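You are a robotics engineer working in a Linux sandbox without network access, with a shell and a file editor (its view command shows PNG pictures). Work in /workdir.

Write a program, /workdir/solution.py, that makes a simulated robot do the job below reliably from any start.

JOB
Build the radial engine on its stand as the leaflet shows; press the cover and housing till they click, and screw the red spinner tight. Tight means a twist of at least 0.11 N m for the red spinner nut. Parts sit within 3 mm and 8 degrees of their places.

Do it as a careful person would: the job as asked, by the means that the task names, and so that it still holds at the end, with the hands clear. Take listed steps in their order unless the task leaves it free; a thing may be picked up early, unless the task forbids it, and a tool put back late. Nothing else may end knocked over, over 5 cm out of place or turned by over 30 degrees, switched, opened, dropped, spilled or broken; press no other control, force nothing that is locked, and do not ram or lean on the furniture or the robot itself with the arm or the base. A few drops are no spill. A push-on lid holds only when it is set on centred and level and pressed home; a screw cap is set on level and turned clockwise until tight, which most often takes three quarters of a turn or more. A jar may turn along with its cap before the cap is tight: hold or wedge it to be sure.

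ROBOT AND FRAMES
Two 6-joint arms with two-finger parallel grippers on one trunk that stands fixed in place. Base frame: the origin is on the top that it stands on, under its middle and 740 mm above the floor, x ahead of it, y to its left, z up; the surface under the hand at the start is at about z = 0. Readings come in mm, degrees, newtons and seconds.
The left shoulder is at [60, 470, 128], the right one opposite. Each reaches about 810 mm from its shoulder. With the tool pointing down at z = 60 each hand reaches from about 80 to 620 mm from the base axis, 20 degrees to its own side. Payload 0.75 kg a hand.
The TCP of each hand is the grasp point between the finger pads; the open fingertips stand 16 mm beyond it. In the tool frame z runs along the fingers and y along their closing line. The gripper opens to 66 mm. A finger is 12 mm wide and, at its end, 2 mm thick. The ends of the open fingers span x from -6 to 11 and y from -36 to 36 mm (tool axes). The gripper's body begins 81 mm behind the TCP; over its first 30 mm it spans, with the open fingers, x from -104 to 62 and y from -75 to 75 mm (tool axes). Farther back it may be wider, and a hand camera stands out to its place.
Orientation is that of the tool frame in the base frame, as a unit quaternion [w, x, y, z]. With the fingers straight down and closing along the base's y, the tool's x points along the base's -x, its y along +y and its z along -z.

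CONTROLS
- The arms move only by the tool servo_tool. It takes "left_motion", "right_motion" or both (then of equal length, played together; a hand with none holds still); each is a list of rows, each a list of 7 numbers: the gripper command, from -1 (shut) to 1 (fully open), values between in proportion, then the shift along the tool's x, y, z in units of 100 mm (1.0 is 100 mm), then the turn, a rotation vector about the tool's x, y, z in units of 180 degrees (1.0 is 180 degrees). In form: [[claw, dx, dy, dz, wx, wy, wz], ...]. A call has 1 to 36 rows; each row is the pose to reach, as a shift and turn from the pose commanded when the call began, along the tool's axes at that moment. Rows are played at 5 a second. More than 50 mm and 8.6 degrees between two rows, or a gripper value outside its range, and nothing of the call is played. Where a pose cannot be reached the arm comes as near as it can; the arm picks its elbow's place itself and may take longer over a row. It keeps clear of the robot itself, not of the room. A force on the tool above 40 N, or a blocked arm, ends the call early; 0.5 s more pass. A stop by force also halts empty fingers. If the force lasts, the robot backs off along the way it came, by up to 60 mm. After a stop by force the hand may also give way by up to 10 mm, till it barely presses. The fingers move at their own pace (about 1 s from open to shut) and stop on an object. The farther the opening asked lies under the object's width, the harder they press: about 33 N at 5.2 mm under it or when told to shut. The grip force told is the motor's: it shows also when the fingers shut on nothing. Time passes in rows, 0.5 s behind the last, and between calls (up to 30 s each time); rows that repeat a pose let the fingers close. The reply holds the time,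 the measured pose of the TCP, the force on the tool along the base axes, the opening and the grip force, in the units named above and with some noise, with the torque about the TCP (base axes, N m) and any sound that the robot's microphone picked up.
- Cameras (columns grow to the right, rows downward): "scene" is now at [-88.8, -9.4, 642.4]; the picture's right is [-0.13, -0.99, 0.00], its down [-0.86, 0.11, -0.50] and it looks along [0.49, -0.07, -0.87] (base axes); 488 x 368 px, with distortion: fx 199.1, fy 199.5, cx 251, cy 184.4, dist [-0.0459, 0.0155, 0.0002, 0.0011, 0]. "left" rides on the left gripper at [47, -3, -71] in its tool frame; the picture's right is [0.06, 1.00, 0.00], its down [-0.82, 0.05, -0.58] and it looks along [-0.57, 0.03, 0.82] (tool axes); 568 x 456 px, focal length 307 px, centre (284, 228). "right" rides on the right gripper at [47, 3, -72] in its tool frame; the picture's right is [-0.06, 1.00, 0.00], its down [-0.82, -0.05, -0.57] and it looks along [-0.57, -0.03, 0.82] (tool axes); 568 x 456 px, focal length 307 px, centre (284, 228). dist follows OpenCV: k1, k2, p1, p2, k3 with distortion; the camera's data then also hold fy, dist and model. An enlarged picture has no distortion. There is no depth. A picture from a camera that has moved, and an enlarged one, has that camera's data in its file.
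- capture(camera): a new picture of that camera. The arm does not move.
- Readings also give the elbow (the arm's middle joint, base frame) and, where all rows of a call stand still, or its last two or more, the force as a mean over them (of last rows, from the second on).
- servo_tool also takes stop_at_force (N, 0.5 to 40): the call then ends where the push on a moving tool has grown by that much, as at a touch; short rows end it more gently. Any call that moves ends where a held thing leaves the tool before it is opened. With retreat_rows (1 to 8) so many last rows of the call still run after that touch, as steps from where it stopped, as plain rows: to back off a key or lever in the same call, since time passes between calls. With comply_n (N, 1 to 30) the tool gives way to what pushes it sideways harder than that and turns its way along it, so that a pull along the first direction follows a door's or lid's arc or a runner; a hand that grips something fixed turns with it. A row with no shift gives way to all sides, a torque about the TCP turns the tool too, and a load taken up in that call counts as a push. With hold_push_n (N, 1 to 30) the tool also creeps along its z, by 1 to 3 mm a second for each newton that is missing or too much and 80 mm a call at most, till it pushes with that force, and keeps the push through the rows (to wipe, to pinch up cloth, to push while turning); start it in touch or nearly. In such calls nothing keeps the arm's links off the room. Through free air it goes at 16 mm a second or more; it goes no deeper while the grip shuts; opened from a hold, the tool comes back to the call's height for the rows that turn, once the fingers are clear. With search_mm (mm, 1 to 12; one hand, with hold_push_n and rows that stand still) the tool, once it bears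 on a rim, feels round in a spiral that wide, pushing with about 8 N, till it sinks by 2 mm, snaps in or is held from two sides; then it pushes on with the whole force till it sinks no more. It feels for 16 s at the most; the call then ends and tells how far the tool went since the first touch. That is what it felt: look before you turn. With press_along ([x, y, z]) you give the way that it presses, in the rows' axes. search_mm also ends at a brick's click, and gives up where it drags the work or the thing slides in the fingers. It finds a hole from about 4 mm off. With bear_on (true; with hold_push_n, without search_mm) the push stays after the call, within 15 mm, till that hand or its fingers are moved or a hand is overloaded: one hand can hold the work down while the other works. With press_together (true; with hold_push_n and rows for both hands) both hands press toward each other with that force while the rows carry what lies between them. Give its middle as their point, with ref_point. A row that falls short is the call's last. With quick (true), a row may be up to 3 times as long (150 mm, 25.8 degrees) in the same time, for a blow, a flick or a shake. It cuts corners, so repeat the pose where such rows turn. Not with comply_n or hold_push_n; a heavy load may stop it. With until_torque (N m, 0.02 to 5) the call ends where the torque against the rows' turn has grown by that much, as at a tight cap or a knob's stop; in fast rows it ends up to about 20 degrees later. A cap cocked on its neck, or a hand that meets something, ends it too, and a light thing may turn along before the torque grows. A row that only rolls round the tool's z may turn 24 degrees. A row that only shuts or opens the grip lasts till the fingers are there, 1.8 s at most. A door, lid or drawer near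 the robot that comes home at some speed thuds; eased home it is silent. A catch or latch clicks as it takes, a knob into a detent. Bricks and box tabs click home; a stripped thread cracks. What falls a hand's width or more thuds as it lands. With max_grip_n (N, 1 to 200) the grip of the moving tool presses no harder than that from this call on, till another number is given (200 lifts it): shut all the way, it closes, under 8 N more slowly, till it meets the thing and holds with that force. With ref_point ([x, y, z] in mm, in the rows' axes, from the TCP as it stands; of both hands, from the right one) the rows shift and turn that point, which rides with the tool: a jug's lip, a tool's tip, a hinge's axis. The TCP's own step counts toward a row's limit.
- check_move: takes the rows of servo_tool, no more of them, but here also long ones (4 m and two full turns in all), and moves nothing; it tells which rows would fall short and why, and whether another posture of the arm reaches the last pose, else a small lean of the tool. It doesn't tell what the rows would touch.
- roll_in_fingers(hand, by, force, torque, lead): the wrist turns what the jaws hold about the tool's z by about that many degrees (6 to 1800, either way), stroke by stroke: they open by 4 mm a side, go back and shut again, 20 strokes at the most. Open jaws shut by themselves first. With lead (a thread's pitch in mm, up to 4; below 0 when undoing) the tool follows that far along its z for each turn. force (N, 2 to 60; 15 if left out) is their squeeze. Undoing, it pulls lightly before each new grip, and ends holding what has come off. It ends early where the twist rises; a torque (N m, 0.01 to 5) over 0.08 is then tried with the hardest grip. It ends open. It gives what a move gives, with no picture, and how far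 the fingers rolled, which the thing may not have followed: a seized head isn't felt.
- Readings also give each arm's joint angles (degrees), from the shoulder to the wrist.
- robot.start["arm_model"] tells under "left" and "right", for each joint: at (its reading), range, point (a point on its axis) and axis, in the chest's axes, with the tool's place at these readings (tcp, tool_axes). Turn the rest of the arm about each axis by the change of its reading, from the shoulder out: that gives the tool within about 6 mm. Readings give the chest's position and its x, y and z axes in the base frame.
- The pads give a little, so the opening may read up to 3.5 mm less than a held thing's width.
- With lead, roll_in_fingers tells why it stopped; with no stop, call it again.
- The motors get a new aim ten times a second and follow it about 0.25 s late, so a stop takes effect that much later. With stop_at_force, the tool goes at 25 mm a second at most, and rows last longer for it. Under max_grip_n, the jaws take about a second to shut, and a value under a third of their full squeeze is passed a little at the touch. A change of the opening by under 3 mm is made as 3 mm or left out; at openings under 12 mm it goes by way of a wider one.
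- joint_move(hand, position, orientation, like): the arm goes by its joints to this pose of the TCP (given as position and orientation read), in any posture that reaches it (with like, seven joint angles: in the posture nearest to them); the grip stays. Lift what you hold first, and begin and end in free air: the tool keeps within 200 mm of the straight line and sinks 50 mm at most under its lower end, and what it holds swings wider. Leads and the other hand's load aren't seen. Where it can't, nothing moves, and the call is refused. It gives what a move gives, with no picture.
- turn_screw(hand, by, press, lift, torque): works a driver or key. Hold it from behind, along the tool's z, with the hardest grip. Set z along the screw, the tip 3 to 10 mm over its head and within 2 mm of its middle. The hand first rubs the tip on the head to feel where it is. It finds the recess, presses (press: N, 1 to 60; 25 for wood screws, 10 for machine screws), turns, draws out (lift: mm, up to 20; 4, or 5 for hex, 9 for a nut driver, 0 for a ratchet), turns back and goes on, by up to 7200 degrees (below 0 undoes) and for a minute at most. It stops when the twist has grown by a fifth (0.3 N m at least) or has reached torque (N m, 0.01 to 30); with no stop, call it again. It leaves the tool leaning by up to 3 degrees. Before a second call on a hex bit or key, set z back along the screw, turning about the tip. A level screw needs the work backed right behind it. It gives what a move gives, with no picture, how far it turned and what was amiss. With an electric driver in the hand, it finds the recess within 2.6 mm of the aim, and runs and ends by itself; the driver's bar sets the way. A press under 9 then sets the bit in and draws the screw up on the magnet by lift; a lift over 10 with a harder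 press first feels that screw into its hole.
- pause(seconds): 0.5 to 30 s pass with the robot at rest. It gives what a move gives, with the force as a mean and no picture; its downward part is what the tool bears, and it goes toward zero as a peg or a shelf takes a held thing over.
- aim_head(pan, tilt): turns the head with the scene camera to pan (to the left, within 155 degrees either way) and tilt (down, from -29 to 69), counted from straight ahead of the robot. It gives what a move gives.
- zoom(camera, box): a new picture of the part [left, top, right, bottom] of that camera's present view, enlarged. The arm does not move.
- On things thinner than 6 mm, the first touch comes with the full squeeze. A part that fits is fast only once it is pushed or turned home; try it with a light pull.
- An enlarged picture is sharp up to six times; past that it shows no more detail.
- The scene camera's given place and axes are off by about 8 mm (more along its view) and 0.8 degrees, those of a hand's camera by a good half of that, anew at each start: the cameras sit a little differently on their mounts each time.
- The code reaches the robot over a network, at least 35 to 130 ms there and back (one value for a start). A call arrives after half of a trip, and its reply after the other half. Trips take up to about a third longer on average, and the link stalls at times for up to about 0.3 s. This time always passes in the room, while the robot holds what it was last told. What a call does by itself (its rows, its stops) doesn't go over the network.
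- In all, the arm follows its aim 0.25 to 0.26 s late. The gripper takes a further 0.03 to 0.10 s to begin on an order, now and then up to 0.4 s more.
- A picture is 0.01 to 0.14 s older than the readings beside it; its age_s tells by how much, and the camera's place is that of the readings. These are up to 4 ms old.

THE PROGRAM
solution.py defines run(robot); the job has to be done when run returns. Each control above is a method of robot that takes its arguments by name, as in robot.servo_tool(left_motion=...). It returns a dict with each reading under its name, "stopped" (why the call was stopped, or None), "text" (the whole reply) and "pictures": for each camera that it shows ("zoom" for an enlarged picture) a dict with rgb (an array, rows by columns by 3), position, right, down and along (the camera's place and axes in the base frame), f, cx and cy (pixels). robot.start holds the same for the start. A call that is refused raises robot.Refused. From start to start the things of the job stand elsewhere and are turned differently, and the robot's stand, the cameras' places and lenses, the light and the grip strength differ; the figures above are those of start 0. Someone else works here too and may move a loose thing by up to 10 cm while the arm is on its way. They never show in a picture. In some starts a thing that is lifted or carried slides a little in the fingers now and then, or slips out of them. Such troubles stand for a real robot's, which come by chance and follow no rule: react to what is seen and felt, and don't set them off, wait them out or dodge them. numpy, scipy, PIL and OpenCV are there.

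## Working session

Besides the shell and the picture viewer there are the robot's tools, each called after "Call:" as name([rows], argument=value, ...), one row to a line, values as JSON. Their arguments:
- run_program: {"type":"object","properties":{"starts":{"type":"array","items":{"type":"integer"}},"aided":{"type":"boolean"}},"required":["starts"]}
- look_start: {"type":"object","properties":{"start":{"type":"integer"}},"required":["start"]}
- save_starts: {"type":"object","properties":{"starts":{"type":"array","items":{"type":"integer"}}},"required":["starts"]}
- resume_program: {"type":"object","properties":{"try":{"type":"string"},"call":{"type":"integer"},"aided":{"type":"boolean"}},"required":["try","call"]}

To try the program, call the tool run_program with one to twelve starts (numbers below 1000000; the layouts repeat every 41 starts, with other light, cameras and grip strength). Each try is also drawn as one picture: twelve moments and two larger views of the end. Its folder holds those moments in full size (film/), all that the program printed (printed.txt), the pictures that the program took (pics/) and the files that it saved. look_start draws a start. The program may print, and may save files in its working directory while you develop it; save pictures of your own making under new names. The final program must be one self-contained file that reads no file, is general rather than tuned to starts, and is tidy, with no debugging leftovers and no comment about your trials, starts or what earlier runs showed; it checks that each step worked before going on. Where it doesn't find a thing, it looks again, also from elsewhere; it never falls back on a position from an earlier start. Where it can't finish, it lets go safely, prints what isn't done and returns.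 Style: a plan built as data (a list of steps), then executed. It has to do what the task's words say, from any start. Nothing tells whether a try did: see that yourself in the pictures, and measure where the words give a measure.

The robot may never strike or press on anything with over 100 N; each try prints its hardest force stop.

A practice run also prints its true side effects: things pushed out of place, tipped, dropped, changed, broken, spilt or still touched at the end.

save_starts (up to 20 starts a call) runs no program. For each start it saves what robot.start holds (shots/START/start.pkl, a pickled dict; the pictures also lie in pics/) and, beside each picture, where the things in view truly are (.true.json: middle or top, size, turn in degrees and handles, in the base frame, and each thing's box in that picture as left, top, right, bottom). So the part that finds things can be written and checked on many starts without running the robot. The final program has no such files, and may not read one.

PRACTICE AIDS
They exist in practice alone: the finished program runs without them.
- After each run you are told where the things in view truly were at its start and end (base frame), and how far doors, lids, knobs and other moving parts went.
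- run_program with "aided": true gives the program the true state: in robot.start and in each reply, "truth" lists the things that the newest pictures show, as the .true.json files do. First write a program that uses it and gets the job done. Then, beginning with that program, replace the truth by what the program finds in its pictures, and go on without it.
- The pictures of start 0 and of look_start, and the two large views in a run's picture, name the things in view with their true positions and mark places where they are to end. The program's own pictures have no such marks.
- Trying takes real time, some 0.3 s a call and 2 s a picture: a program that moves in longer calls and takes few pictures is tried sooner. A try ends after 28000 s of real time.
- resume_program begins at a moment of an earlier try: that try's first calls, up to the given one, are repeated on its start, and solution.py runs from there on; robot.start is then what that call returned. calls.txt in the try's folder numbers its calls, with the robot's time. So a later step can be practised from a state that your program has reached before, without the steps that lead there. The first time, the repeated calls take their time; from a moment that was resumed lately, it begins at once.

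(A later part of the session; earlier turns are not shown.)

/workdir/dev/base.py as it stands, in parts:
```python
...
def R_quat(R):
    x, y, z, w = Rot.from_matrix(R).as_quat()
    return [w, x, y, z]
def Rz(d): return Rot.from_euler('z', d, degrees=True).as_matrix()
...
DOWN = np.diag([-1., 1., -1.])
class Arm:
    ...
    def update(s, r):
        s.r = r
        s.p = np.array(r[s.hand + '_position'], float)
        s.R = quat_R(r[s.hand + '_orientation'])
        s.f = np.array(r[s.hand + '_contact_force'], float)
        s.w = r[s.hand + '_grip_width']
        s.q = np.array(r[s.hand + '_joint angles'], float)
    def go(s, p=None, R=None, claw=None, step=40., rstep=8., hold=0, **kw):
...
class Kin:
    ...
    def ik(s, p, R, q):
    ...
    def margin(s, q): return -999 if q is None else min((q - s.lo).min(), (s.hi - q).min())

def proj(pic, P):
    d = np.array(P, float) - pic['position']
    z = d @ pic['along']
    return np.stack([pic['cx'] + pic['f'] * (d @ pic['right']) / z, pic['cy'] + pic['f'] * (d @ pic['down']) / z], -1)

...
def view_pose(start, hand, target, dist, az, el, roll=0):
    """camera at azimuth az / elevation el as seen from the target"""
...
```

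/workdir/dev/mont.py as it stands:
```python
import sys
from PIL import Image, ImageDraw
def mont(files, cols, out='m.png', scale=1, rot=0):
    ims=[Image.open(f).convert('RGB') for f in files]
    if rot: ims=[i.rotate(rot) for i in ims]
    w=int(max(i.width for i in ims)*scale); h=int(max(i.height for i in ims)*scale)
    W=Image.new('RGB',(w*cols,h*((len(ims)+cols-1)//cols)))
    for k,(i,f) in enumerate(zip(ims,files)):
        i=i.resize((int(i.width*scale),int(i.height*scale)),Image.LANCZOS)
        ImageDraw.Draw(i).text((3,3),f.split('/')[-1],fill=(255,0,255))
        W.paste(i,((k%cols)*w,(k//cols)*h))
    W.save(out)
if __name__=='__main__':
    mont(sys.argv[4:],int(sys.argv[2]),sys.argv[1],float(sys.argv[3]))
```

View /workdir/m.png

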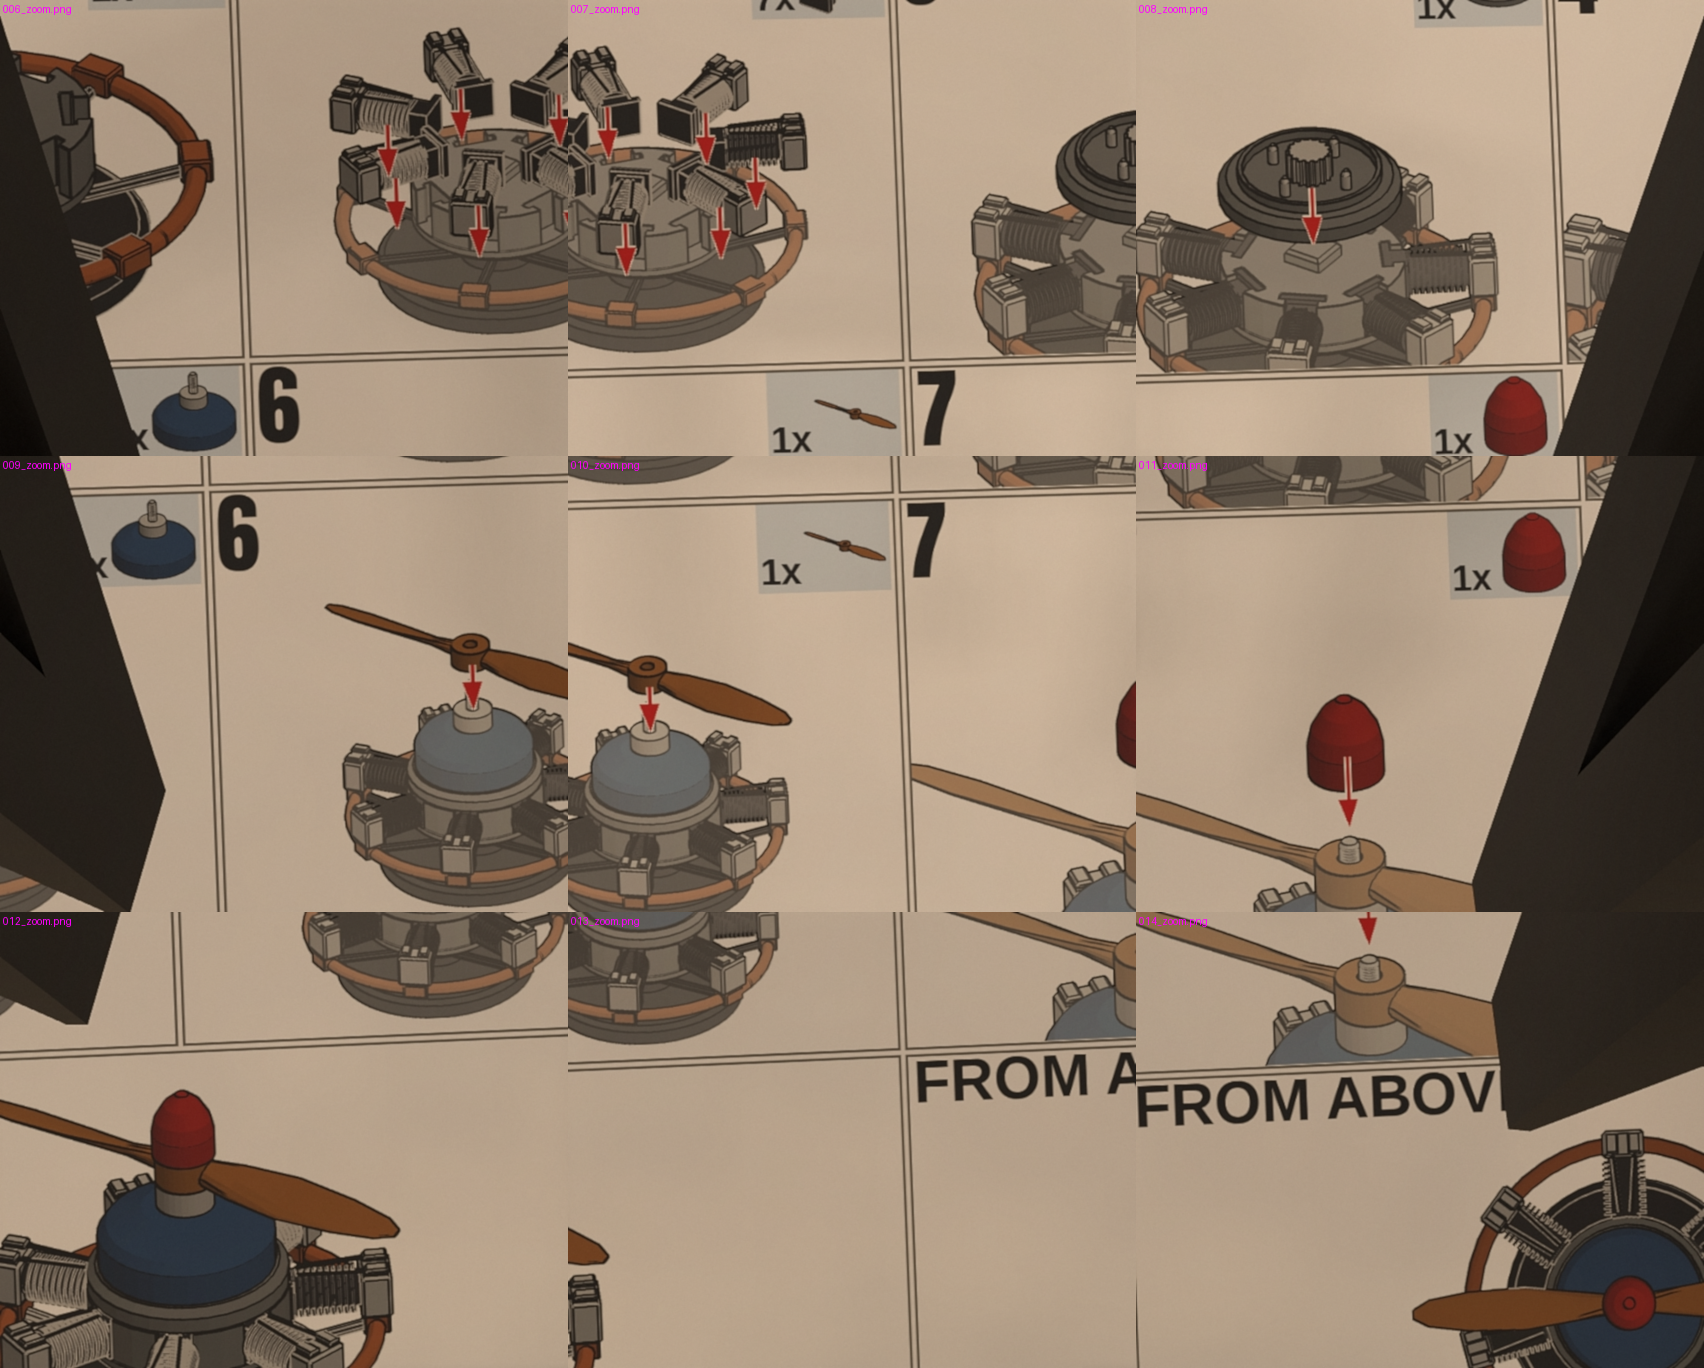

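View /workdir/m2.png

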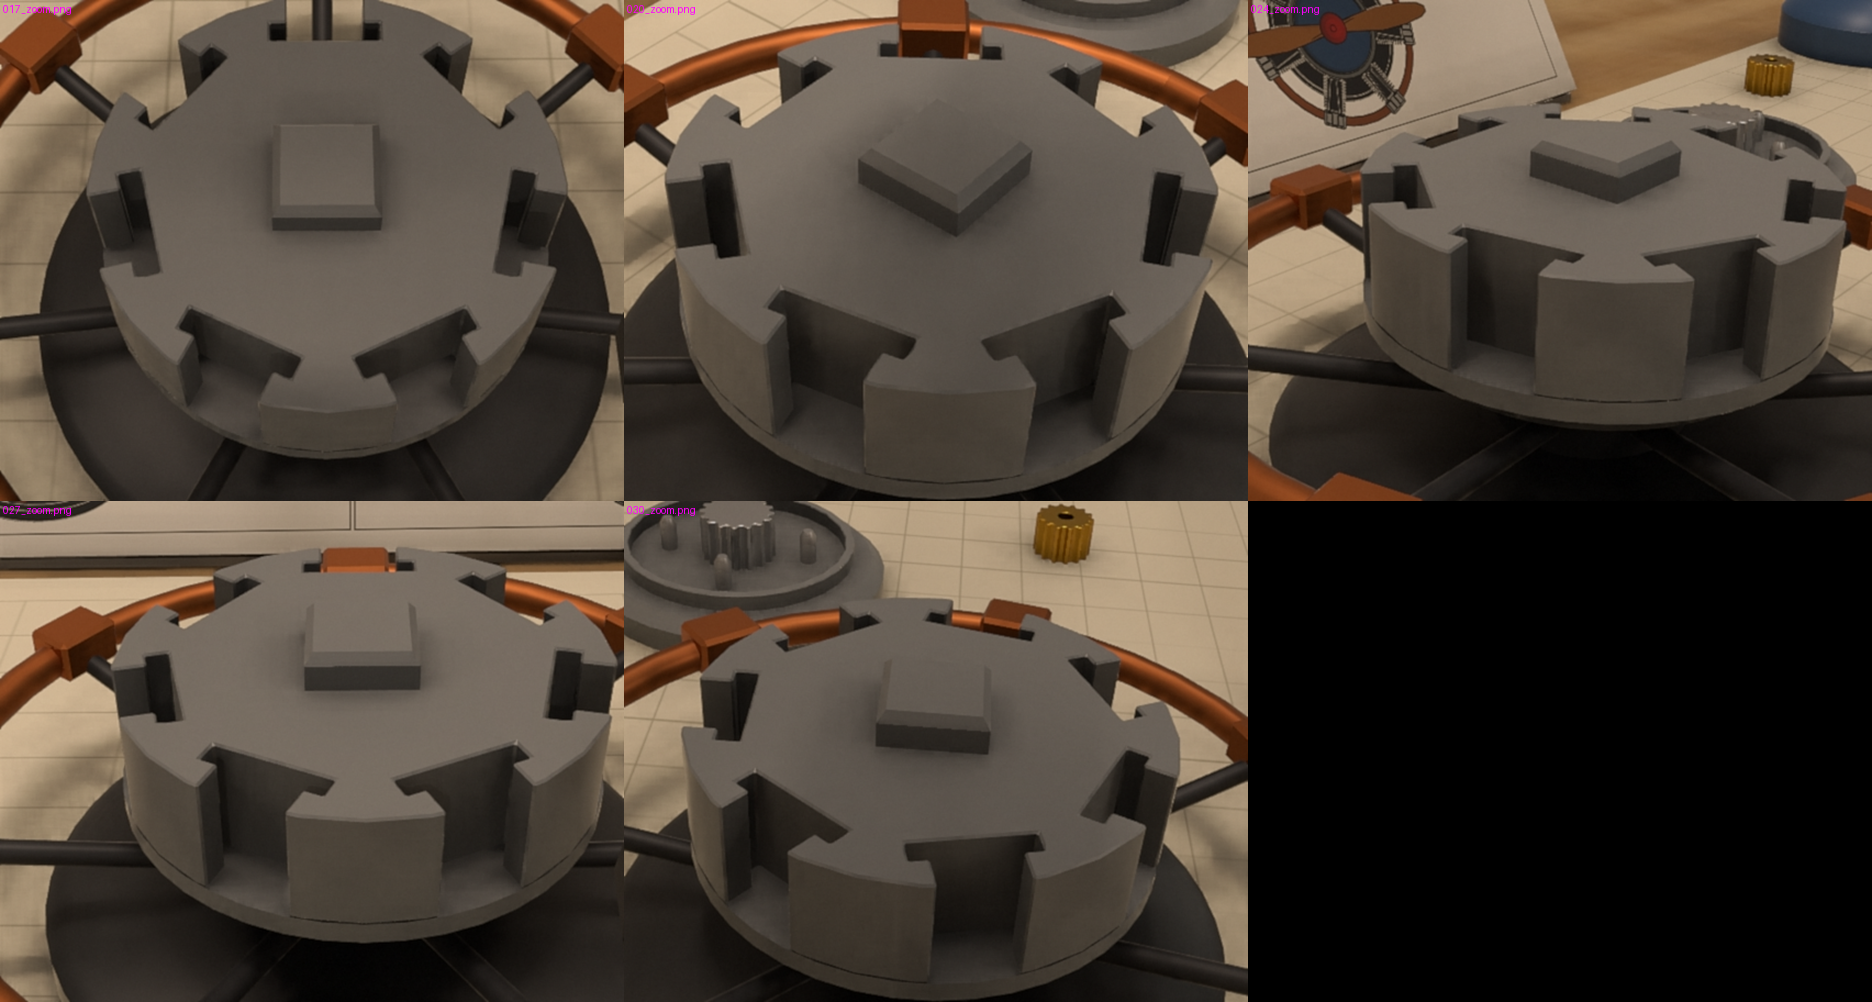

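View /workdir/m3.png

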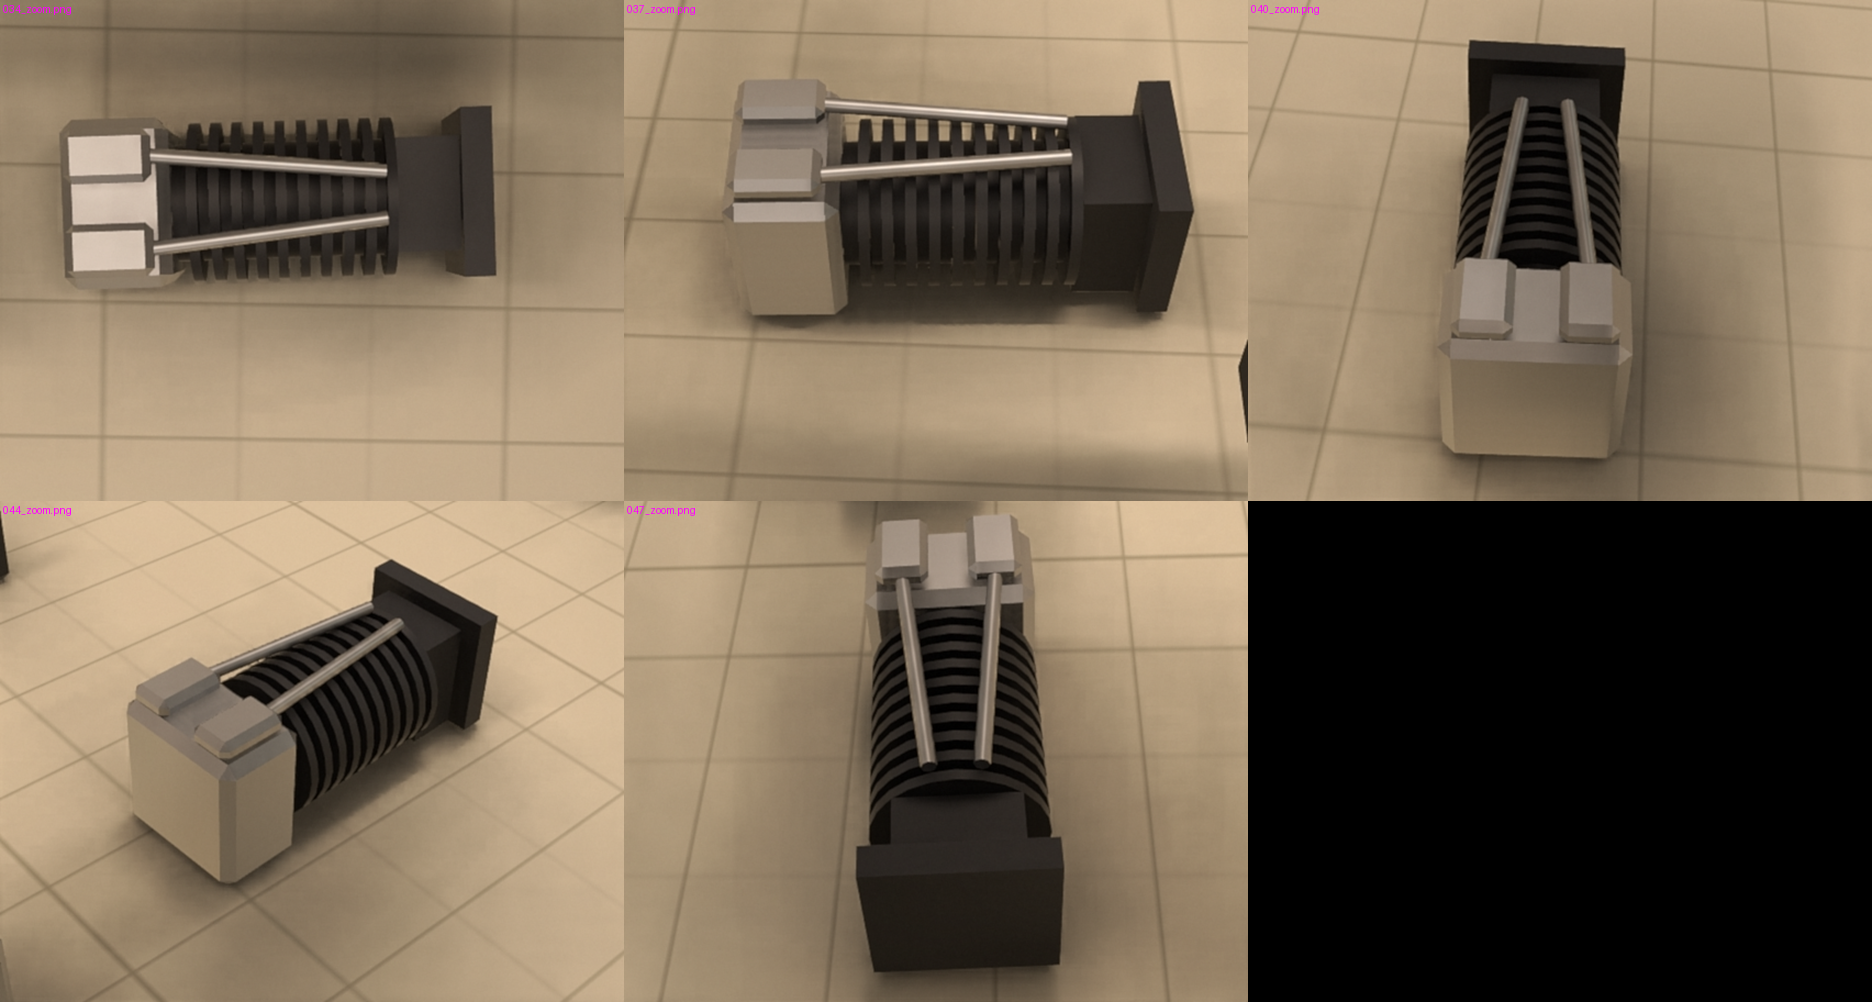

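View /workdir/m4.png

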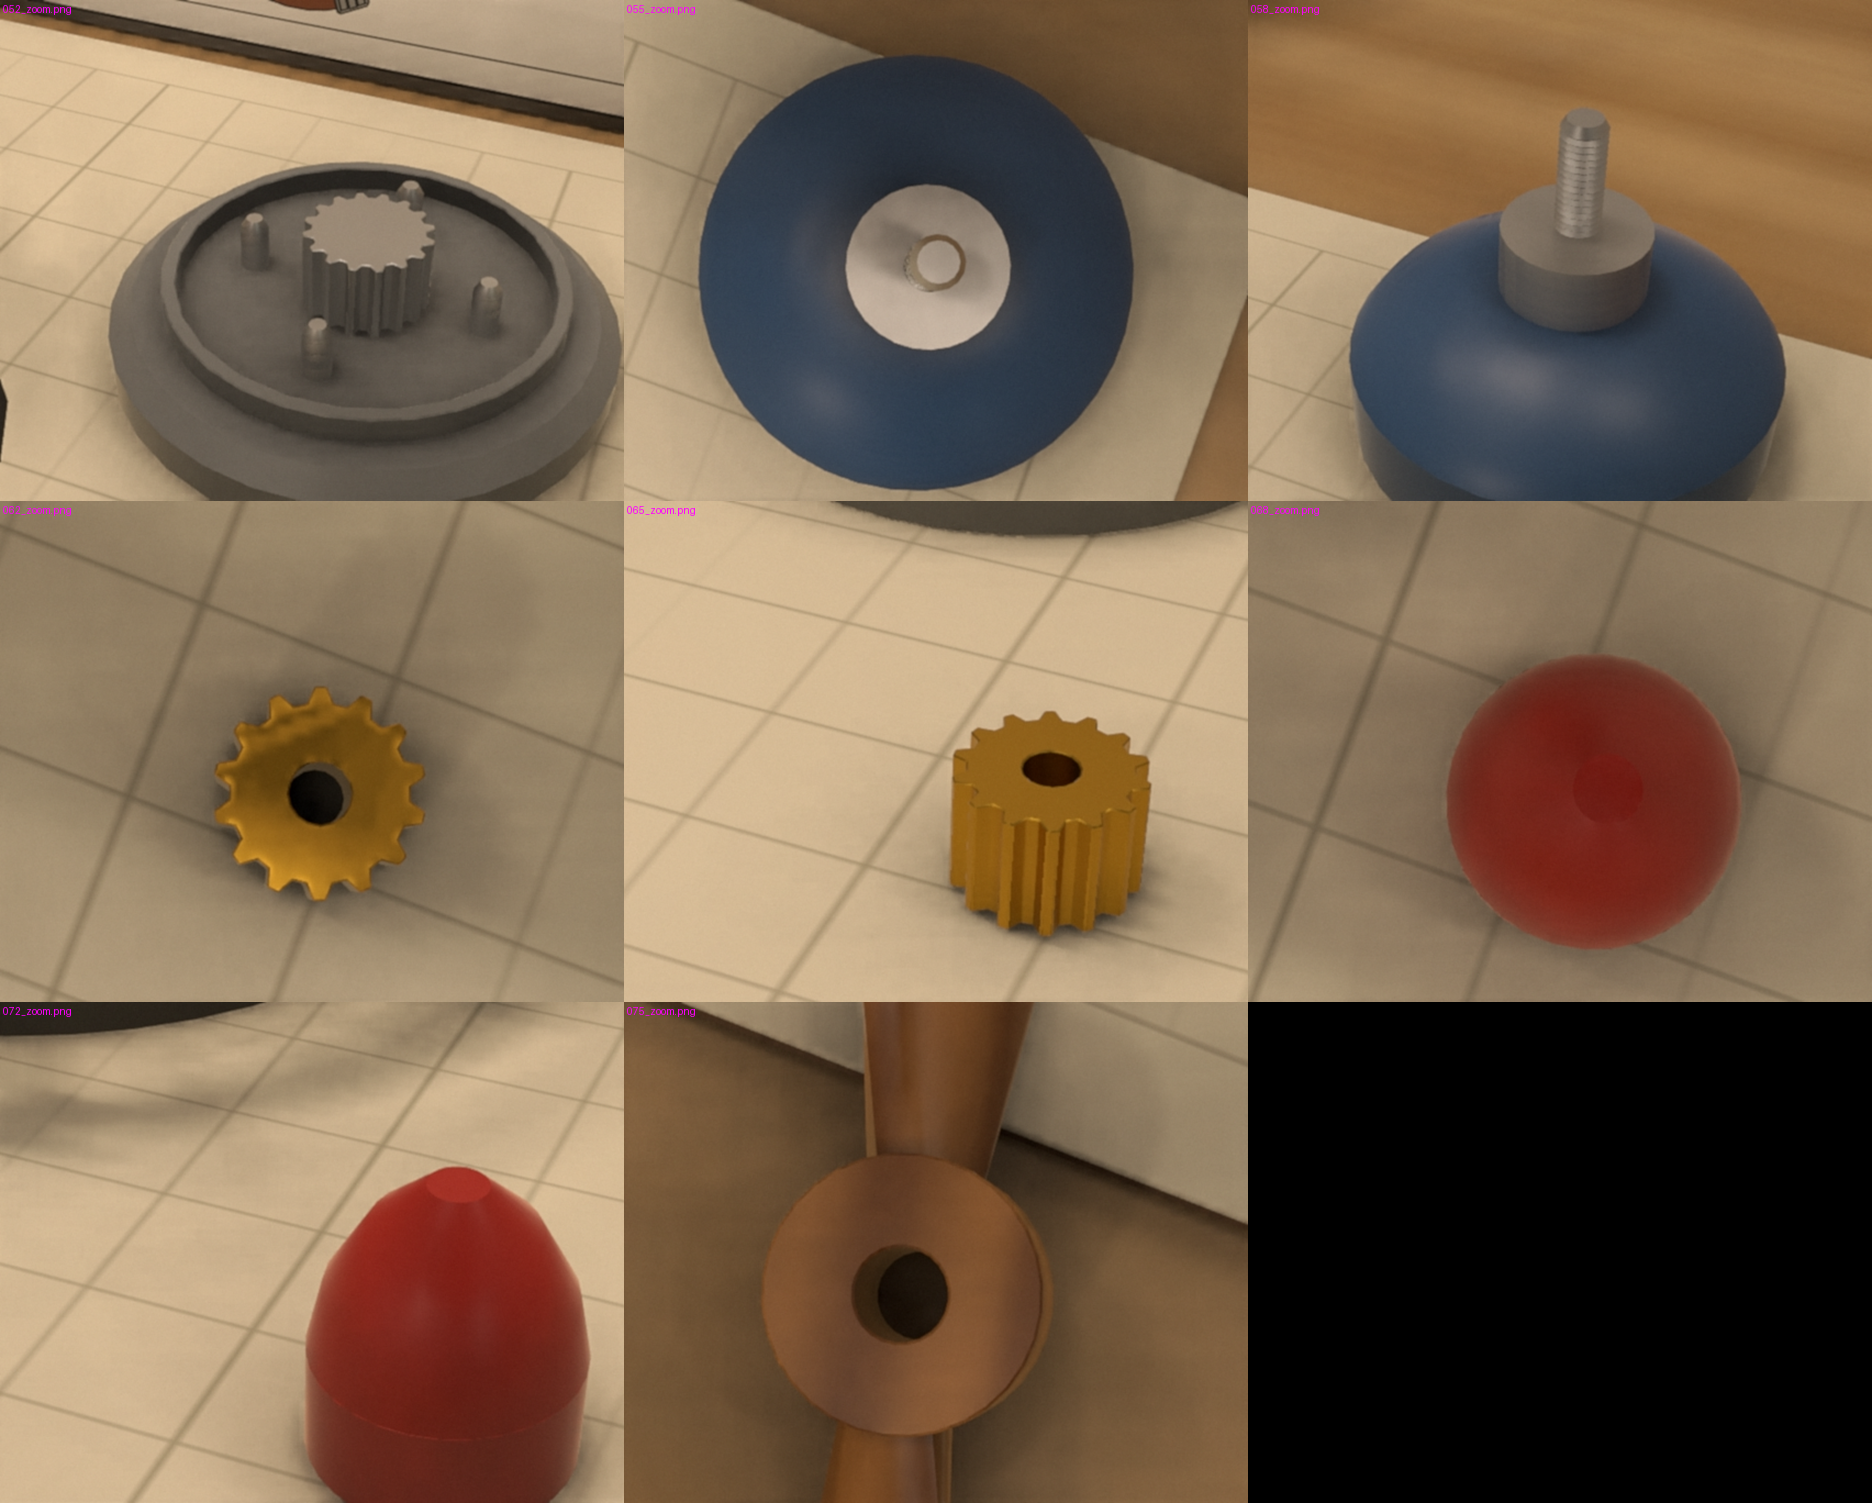

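```bash
cd /workdir; P=runs/003_start0/pics; python3 dev/mont.py m.png 3 1.1 $P/016_left.png $P/019_left.png $P/026_left.png $P/036_left.png $P/051_right.png $P/074_right.png
```

```text
(no output)
```

View /workdir/m.png

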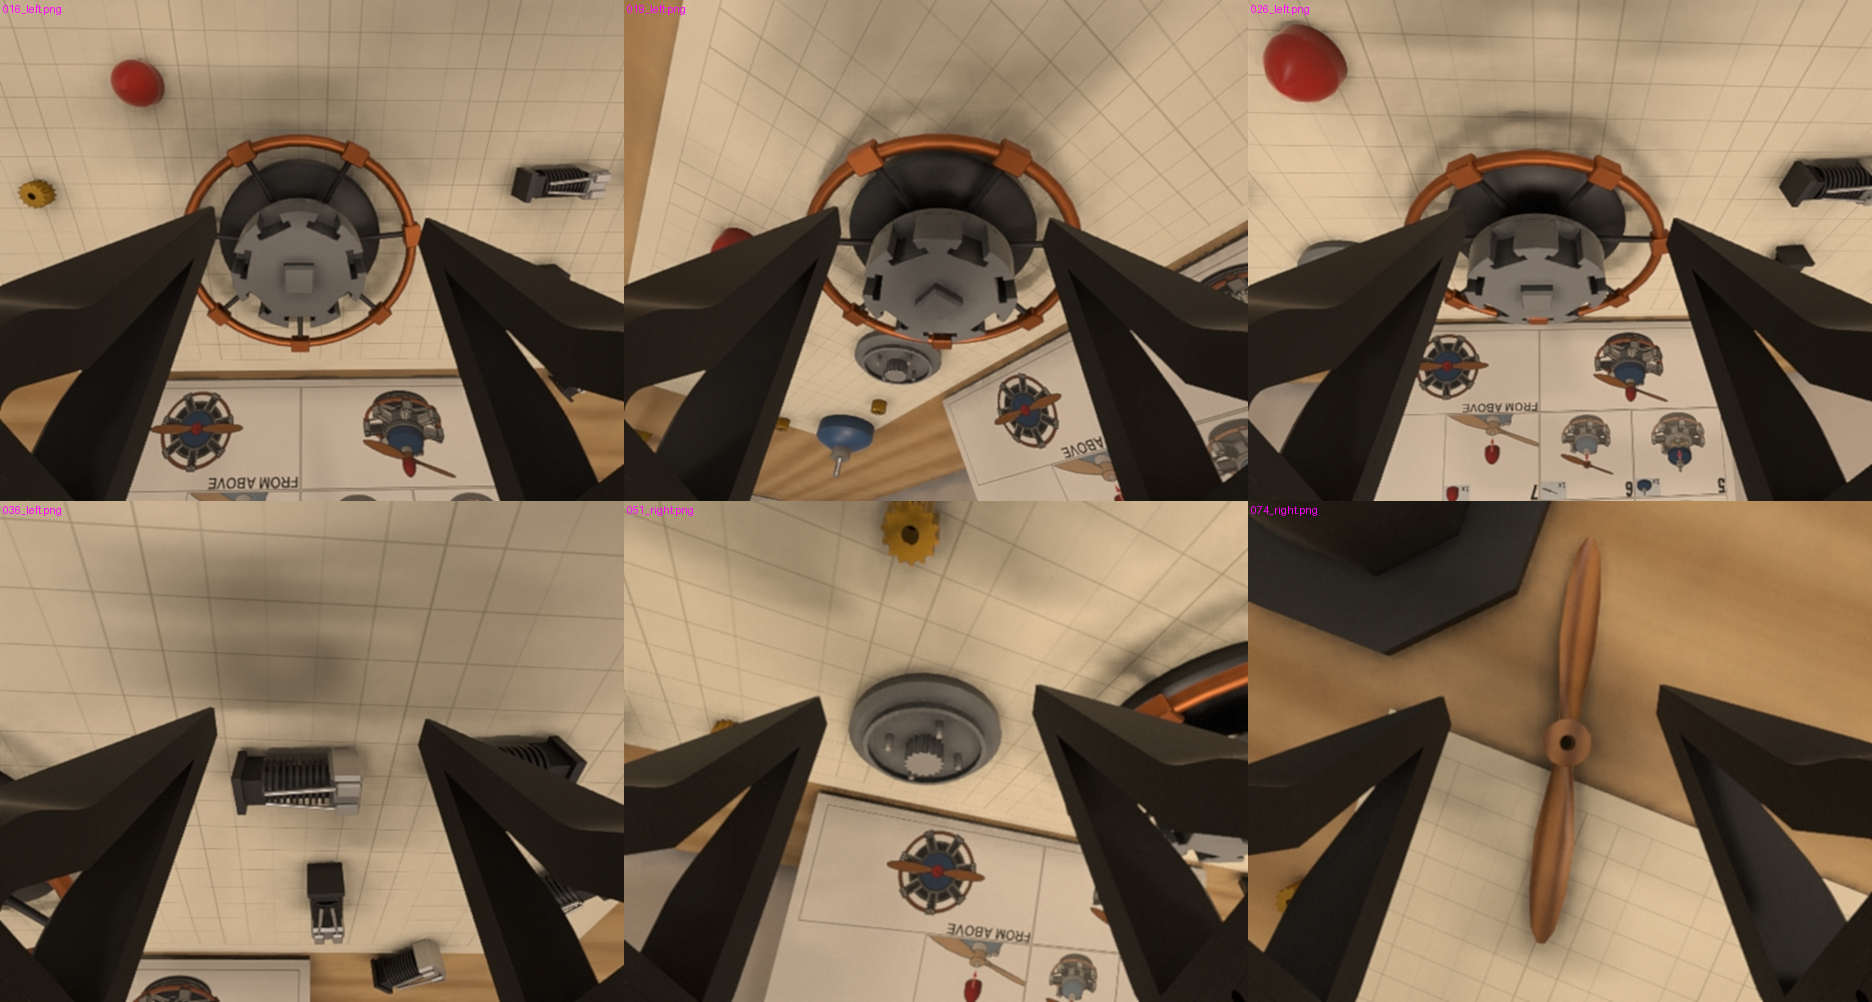

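```bash
cd /workdir; cat > dev/vis.py <<'E'
import numpy as np, cv2, json, glob
from scipy.spatial.transform import Rotation as Rot
from scipy.optimize import least_squares
from scipy import ndimage as ndi
def load(path):
    j=json.load(open(path.replace('.png','.json')))
    d={k:(np.array(v) if isinstance(v,list) else v) for k,v in j.items()}
    d['rgb']=cv2.imread(path)[:,:,::-1].copy()
    return d
def camT(pic):
    C=np.array([pic['right'],pic['down'],pic['along']]).T
    u,_,vt=np.linalg.svd(C); T=np.eye(4); T[:3,:3]=u@vt; T[:3,3]=pic['position']; return T
def pj(pic,T,P):
    c=(np.asarray(P,float)-T[:3,3])@T[:3,:3]
    return np.stack([pic['cx']+pic['f']*c[...,0]/c[...,2],pic['cy']+pic['f']*c[...,1]/c[...,2]],-1)
def rect(pic,T,x0,x1,y0,y1,z,s):
    xs=np.arange(x1,x0,-1/s); ys=np.arange(y1,y0,-1/s)
    X,Y=np.meshgrid(xs,ys,indexing='ij')
    uv=pj(pic,T,np.stack([X,Y,np.full_like(X,z)],-1)).astype(np.float32)-.5
    return cv2.remap(pic['rgb'],uv[...,0],uv[...,1],cv2.INTER_CUBIC)
E
python3 - <<'E'
import sys; sys.path.insert(0,'dev')
from vis import *
p=load('runs/003_start0/pics/016_left.png')
im=rect(p,camT(p),170,540,-250,280,5,3)
for x in range(200,540,20): cv2.line(im,(0,(540-x)*3),(30,(540-x)*3),(255,0,0)); cv2.putText(im,str(x),(30,(540-x)*3),0,.4,(255,0,0))
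for y in range(-240,280,20): cv2.line(im,((280-y)*3,im.shape[0]-30),((280-y)*3,im.shape[0]),(255,0,0)); cv2.putText(im,str(y),((280-y)*3,im.shape[0]-35),0,.4,(255,0,0))
cv2.imwrite('m.png',im[:,:,::-1])
E
```

```text
(no output)
```

View /workdir/m.png

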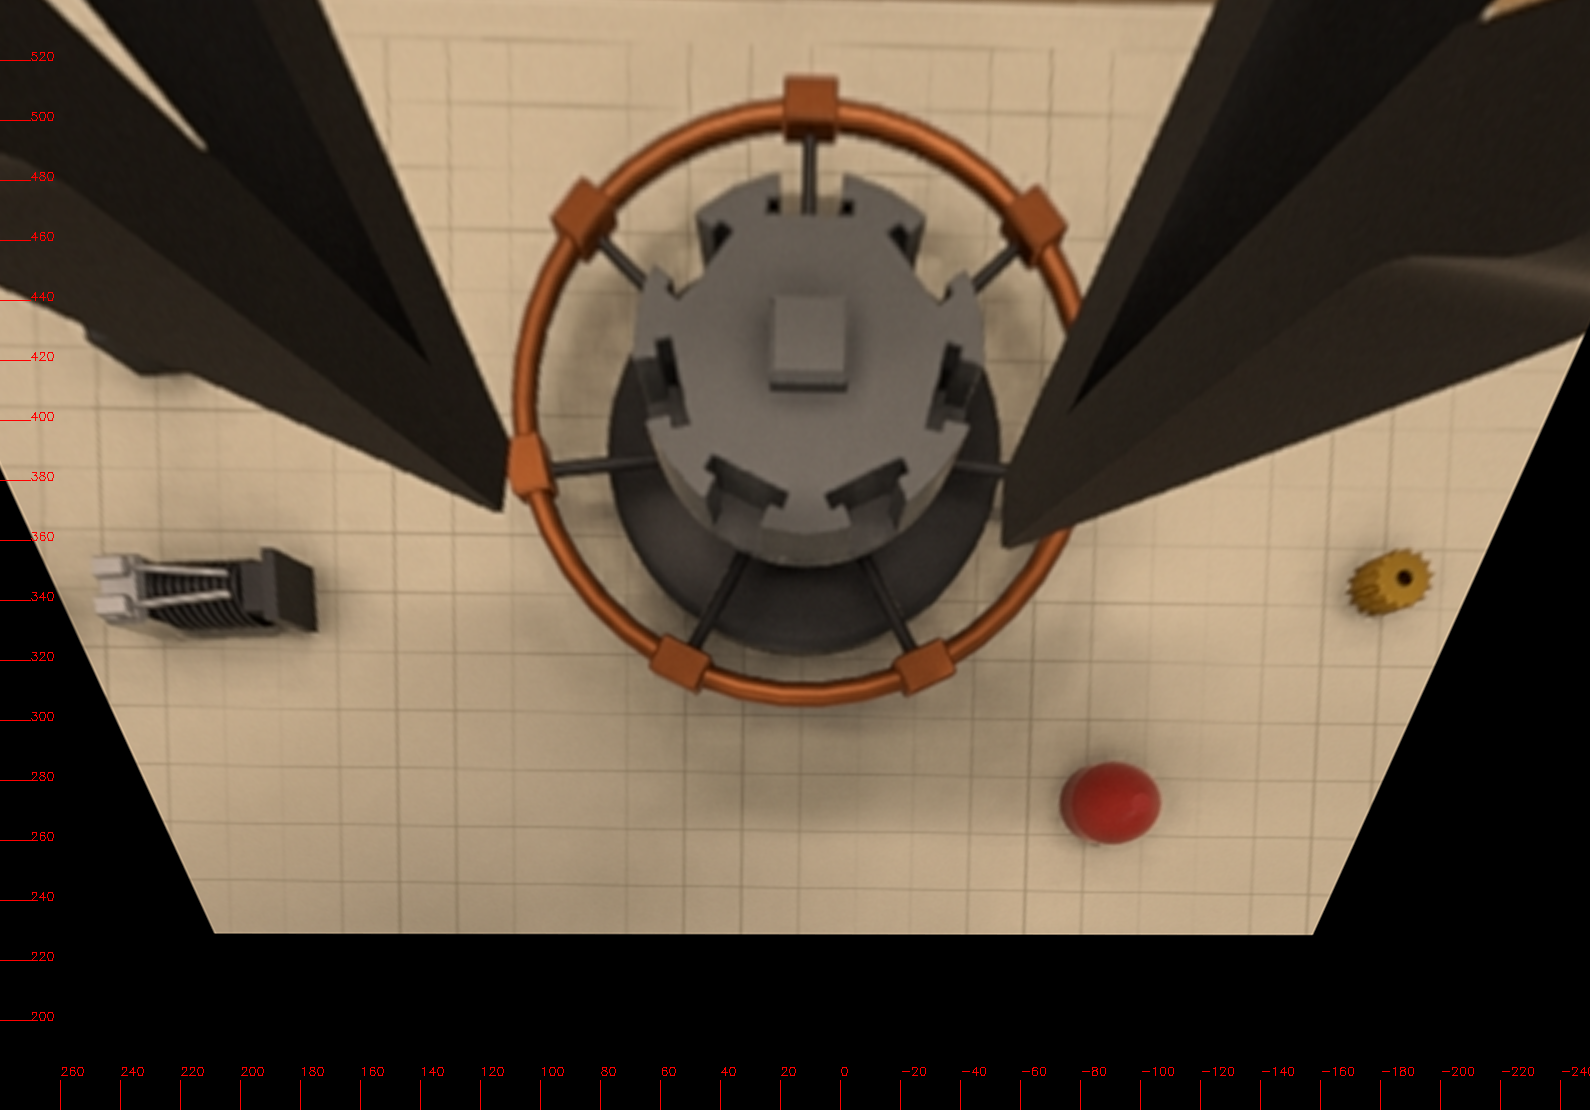

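```bash
cd /workdir; cat >> dev/base.py <<'E'

class Rig:
    def __init__(s, robot):
        s.robot, s.st = robot, robot.start
        s.A = {h: Arm(robot, h) for h in ('left', 'right')}
        s.K = {h: Kin(s.st, h) for h in s.A}
        s.log = []
    def jm(s, h, p, R):
        a = s.A[h]
        q = s.K[h].ik(np.array(p, float), R, a.q[[0, 1, 3, 4, 5, 6]])
        if s.K[h].margin(q) < 1: q = s.K[h].ik(np.array(p, float), R, s.K[h].q0)
        if s.K[h].margin(q) < 1: print('no reach', h, p, q); return False
        try:
            r = s.robot.joint_move(hand=h, position=[float(x) for x in p], orientation=[float(x) for x in R_quat(R)], like=[float(x) for x in np.insert(q, 2, 0)])
        except s.robot.Refused as e:
            print('refused', e); return False
        a.update(r); a.cp, a.cR = np.array(p, float), R
        return True
    def keep(s, tag, r):
        s.log.append((tag, r)); return r
    def cap(s, h, tag=None):
        return s.keep(tag, s.robot.capture(camera=h))['pictures'][h]
    def zoom(s, h, u, v, half, tag=None):
        k = .8 if h != 'scene' else .754
        return s.keep(tag, s.robot.zoom(camera=h, box=[float(u - half), float(v - half * k), float(u + half), float(v + half * k)]))['pictures']['zoom']
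    def save(s):
        pickle.dump((s.st, s.log), open('log.pkl', 'wb'))
E
cat > dev/e3.py <<'E'
def run(robot):
    g = Rig(robot); A = g.A; st = g.st
    A['left'].go([300, 330, 250], DOWN); A['right'].go([300, -330, 250], DOWN)
    g.jm('left', [260, 600, 280], Rz(30) @ DOWN); g.jm('right', [260, -600, 280], Rz(-30) @ DOWN)
    robot.aim_head(pan=0, tilt=56)
    pic = g.cap('scene', 'scene')
    for x in (450, 230):
        for y in (330, 15, -300):
            u, v = proj(pic, [x, y, 5]); r = g.zoom('scene', u, v, pic['f'] * .27, 'tile')
    print(g.log[-1][1].keys(), g.log[-1][1]['text'])
    for h, y in (('left', 250), ('right', -250)):
        g.jm(h, [230, y, 130], DOWN)
        for c in (1, .3, -.3, -1):
            A[h].go(claw=c, hold=6); print(c, A[h].w)
            g.cap(h, f'fing {h} {A[h].w}')
            if c < .5: g.zoom(h, 284, 215, 48 if c < 0 else 95, f'fingz {h} {A[h].w}')
    A['right'].go(claw=-.3, hold=4)
    A['left'].go(claw=1, hold=4)
    for yaw in (0, 45, 90, 135, 180):
        g.jm('right', [260, -60, 110], Rz(yaw - 90) @ DOWN)
        if yaw == 0:
            p, R = view_pose(st, 'left', [260, -60, 110], 260, 90, 10); g.jm('left', p, R)
            pic = g.cap('left', 'other')
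        g.zoom('left', 284, 240, 80, f'other {yaw}')
    g.save()
E
cat dev/base.py dev/e3.py > solution.py
```

```text
(no output)
```

Call:
run_program(starts=[0,1], aided=true)

```text
start 0: the program ran to its end; ended at 47 s after 50 calls; force stops 0; side effects: none; picture: runs/004_start0/film.png
truly, at the start (base frame, mm): finned cylinder middle [412.0, 372.0, 18.0], turned -37.0 degrees; finned cylinder middle [519.0, 304.0, 17.0], turned 137.0 degrees; finned cylinder middle [423.0, 230.0, 18.0], turned 6.0 degrees; finned cylinder middle [315.0, 415.0, 18.0], turned -14.0 degrees; finned cylinder middle [310.0, 301.0, 18.0], turned -84.0 degrees; finned cylinder middle [320.0, 209.0, 18.0], turned 93.0 degrees; finned cylinder middle [225.0, 386.0, 18.0], turned -36.0 degrees; planet gear middle [331.0, -182.0, 12.0], turned -91.0 degrees; planet gear middle [319.0, -429.0, 7.0], turned 159.0 degrees; planet gear middle [404.0, -396.0, 12.0], turned -107.0 degrees; wooden propeller middle [171.0, -311.0, 9.0], turned -166.0 degrees; crankcase cover middle [434.0, -141.0, 18.0], turned -2.0 degrees; blue gear housing middle [482.0, -351.0, 37.0], turned 112.0 degrees; red spinner nut middle [256.0, -90.0, 21.0], turned 94.0 degrees; engine stand middle [372.0, 15.0, 40.0], turned -90.0 degrees; cream work board middle [355.0, 15.0, 3.0], turned -90.0 degrees
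truly, at the end (base frame, mm): finned cylinder middle [412.0, 372.0, 18.0], turned -37.0 degrees; finned cylinder middle [519.0, 304.0, 17.0], turned 137.0 degrees; finned cylinder middle [315.0, 415.0, 18.0], turned -14.0 degrees; finned cylinder middle [310.0, 301.0, 18.0], turned -84.0 degrees; finned cylinder middle [320.0, 209.0, 18.0], turned 93.0 degrees; finned cylinder middle [225.0, 386.0, 18.0], turned -36.0 degrees; planet gear middle [331.0, -182.0, 12.0], turned -91.0 degrees; planet gear middle [477.0, -252.0, 12.0], turned -108.0 degrees; planet gear middle [319.0, -429.0, 7.0], turned 159.0 degrees; planet gear middle [404.0, -396.0, 12.0], turned -107.0 degrees; wooden propeller middle [171.0, -311.0, 9.0], turned -166.0 degrees; crankcase cover middle [434.0, -141.0, 18.0], turned -2.0 degrees; blue gear housing middle [482.0, -351.0, 37.0], turned 112.0 degrees; red spinner nut middle [256.0, -90.0, 21.0], turned 94.0 degrees; engine stand middle [372.0, 15.0, 40.0], turned -90.0 degrees; cream work board middle [355.0, 15.0, 3.0], turned -90.0 degrees
dict_keys(['stopped', 'text', '4.42 times; it has an f, cx and cy of its own', 'truth', 'pictures']) 4.42 times; it has an f, cx and cy of its own
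1 66.0
0.3 42.9
-0.3 23.1
-1 0.0
1 66.0
0.3 42.9
-0.3 23.1
-1 0.0

start 1: the program ran to its end; ended at 47 s after 50 calls; force stops 0; side effects: none; picture: runs/004_start1/film.png
truly, at the start (base frame, mm): finned cylinder middle [472.0, 289.0, 18.0], turned 92.0 degrees; finned cylinder middle [421.0, 304.0, 18.0], turned -54.0 degrees; finned cylinder middle [491.0, 121.0, 18.0], turned 111.0 degrees; finned cylinder middle [509.0, 403.0, 17.0], turned 176.0 degrees; finned cylinder middle [390.0, 388.0, 18.0], turned 76.0 degrees; finned cylinder middle [398.0, 163.0, 18.0], turned 144.0 degrees; finned cylinder middle [198.0, 255.0, 18.0], turned -84.0 degrees; planet gear middle [363.0, -116.0, 12.0], turned -69.0 degrees; planet gear middle [410.0, -427.0, 7.0], turned -31.0 degrees; planet gear middle [484.0, -253.0, 12.0], turned 129.0 degrees; planet gear middle [368.0, -412.0, 12.0], turned -74.0 degrees; wooden propeller middle [219.0, -228.0, 12.0], turned -41.0 degrees; crankcase cover middle [464.0, -156.0, 18.0], turned 84.0 degrees; blue gear housing middle [502.0, -362.0, 37.0], turned 135.0 degrees; red spinner nut middle [219.0, 72.0, 21.0], turned -23.0 degrees; engine stand middle [372.0, 15.0, 40.0], turned -90.0 degrees
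truly, at the end (base frame, mm): finned cylinder middle [421.0, 304.0, 18.0], turned -54.0 degrees; finned cylinder middle [491.0, 121.0, 18.0], turned 111.0 degrees; finned cylinder middle [390.0, 388.0, 18.0], turned 76.0 degrees; finned cylinder middle [398.0, 163.0, 18.0], turned 144.0 degrees; finned cylinder middle [198.0, 255.0, 18.0], turned -84.0 degrees; planet gear middle [363.0, -116.0, 12.0], turned -69.0 degrees; planet gear middle [410.0, -427.0, 7.0], turned -31.0 degrees; planet gear middle [484.0, -253.0, 12.0], turned 129.0 degrees; planet gear middle [368.0, -412.0, 12.0], turned -74.0 degrees; wooden propeller middle [219.0, -228.0, 12.0], turned -41.0 degrees; crankcase cover middle [464.0, -156.0, 18.0], turned 84.0 degrees; blue gear housing middle [502.0, -362.0, 37.0], turned 135.0 degrees; red spinner nut middle [219.0, 72.0, 21.0], turned -23.0 degrees; engine stand middle [372.0, 15.0, 40.0], turned -90.0 degrees; cream work board middle [355.0, 15.0, 3.0], turned -90.0 degrees; radial engine leaflet middle [630.0, 15.0, 133.0], turned -90.0 degrees
dict_keys(['stopped', 'text', '3.30 times; it has an f, cx and cy of its own', 'truth', 'pictures']) 3.30 times; it has an f, cx and cy of its own
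1 66.1
0.3 42.9
-0.3 22.9
-1 0.0
1 66.1
0.3 42.9
-0.3 22.9
-1 0.0
```

```bash
cd /workdir; ls runs runs/004*
```

```text
runs:
002_start0
003_start0
004_start0
004_start1

runs/004_start0:
calls.txt
film
film.png
log.pkl
pics
printed.txt
solution.py

runs/004_start1:
calls.txt
film
film.png
log.pkl
pics
printed.txt
solution.py
```

```bash
cd /workdir; python3 - <<'E'
import sys,glob; sys.path.insert(0,'dev')
from mont import mont
z=sorted(glob.glob('runs/004_start0/pics/*.png'))[3:]
print([x.split('/')[-1] for x in z])
mont(z[1:7],3,'m.png',1.3)
mont(z[7:14],4,'m2.png',.85)
mont(z[21:],3,'m3.png',1.1,180)
E
```

```text
['007_scene.png', '008_zoom.png', '009_zoom.png', '010_zoom.png', '011_zoom.png', '012_zoom.png', '013_zoom.png', '016_left.png', '019_left.png', '020_zoom.png', '022_left.png', '023_zoom.png', '025_left.png', '026_zoom.png', '030_right.png', '032_right.png', '033_zoom.png', '036_right.png', '037_zoom.png', '039_right.png', '040_zoom.png', '046_left.png', '047_zoom.png', '050_zoom.png', '052_zoom.png', '054_zoom.png', '056_zoom.png']
```

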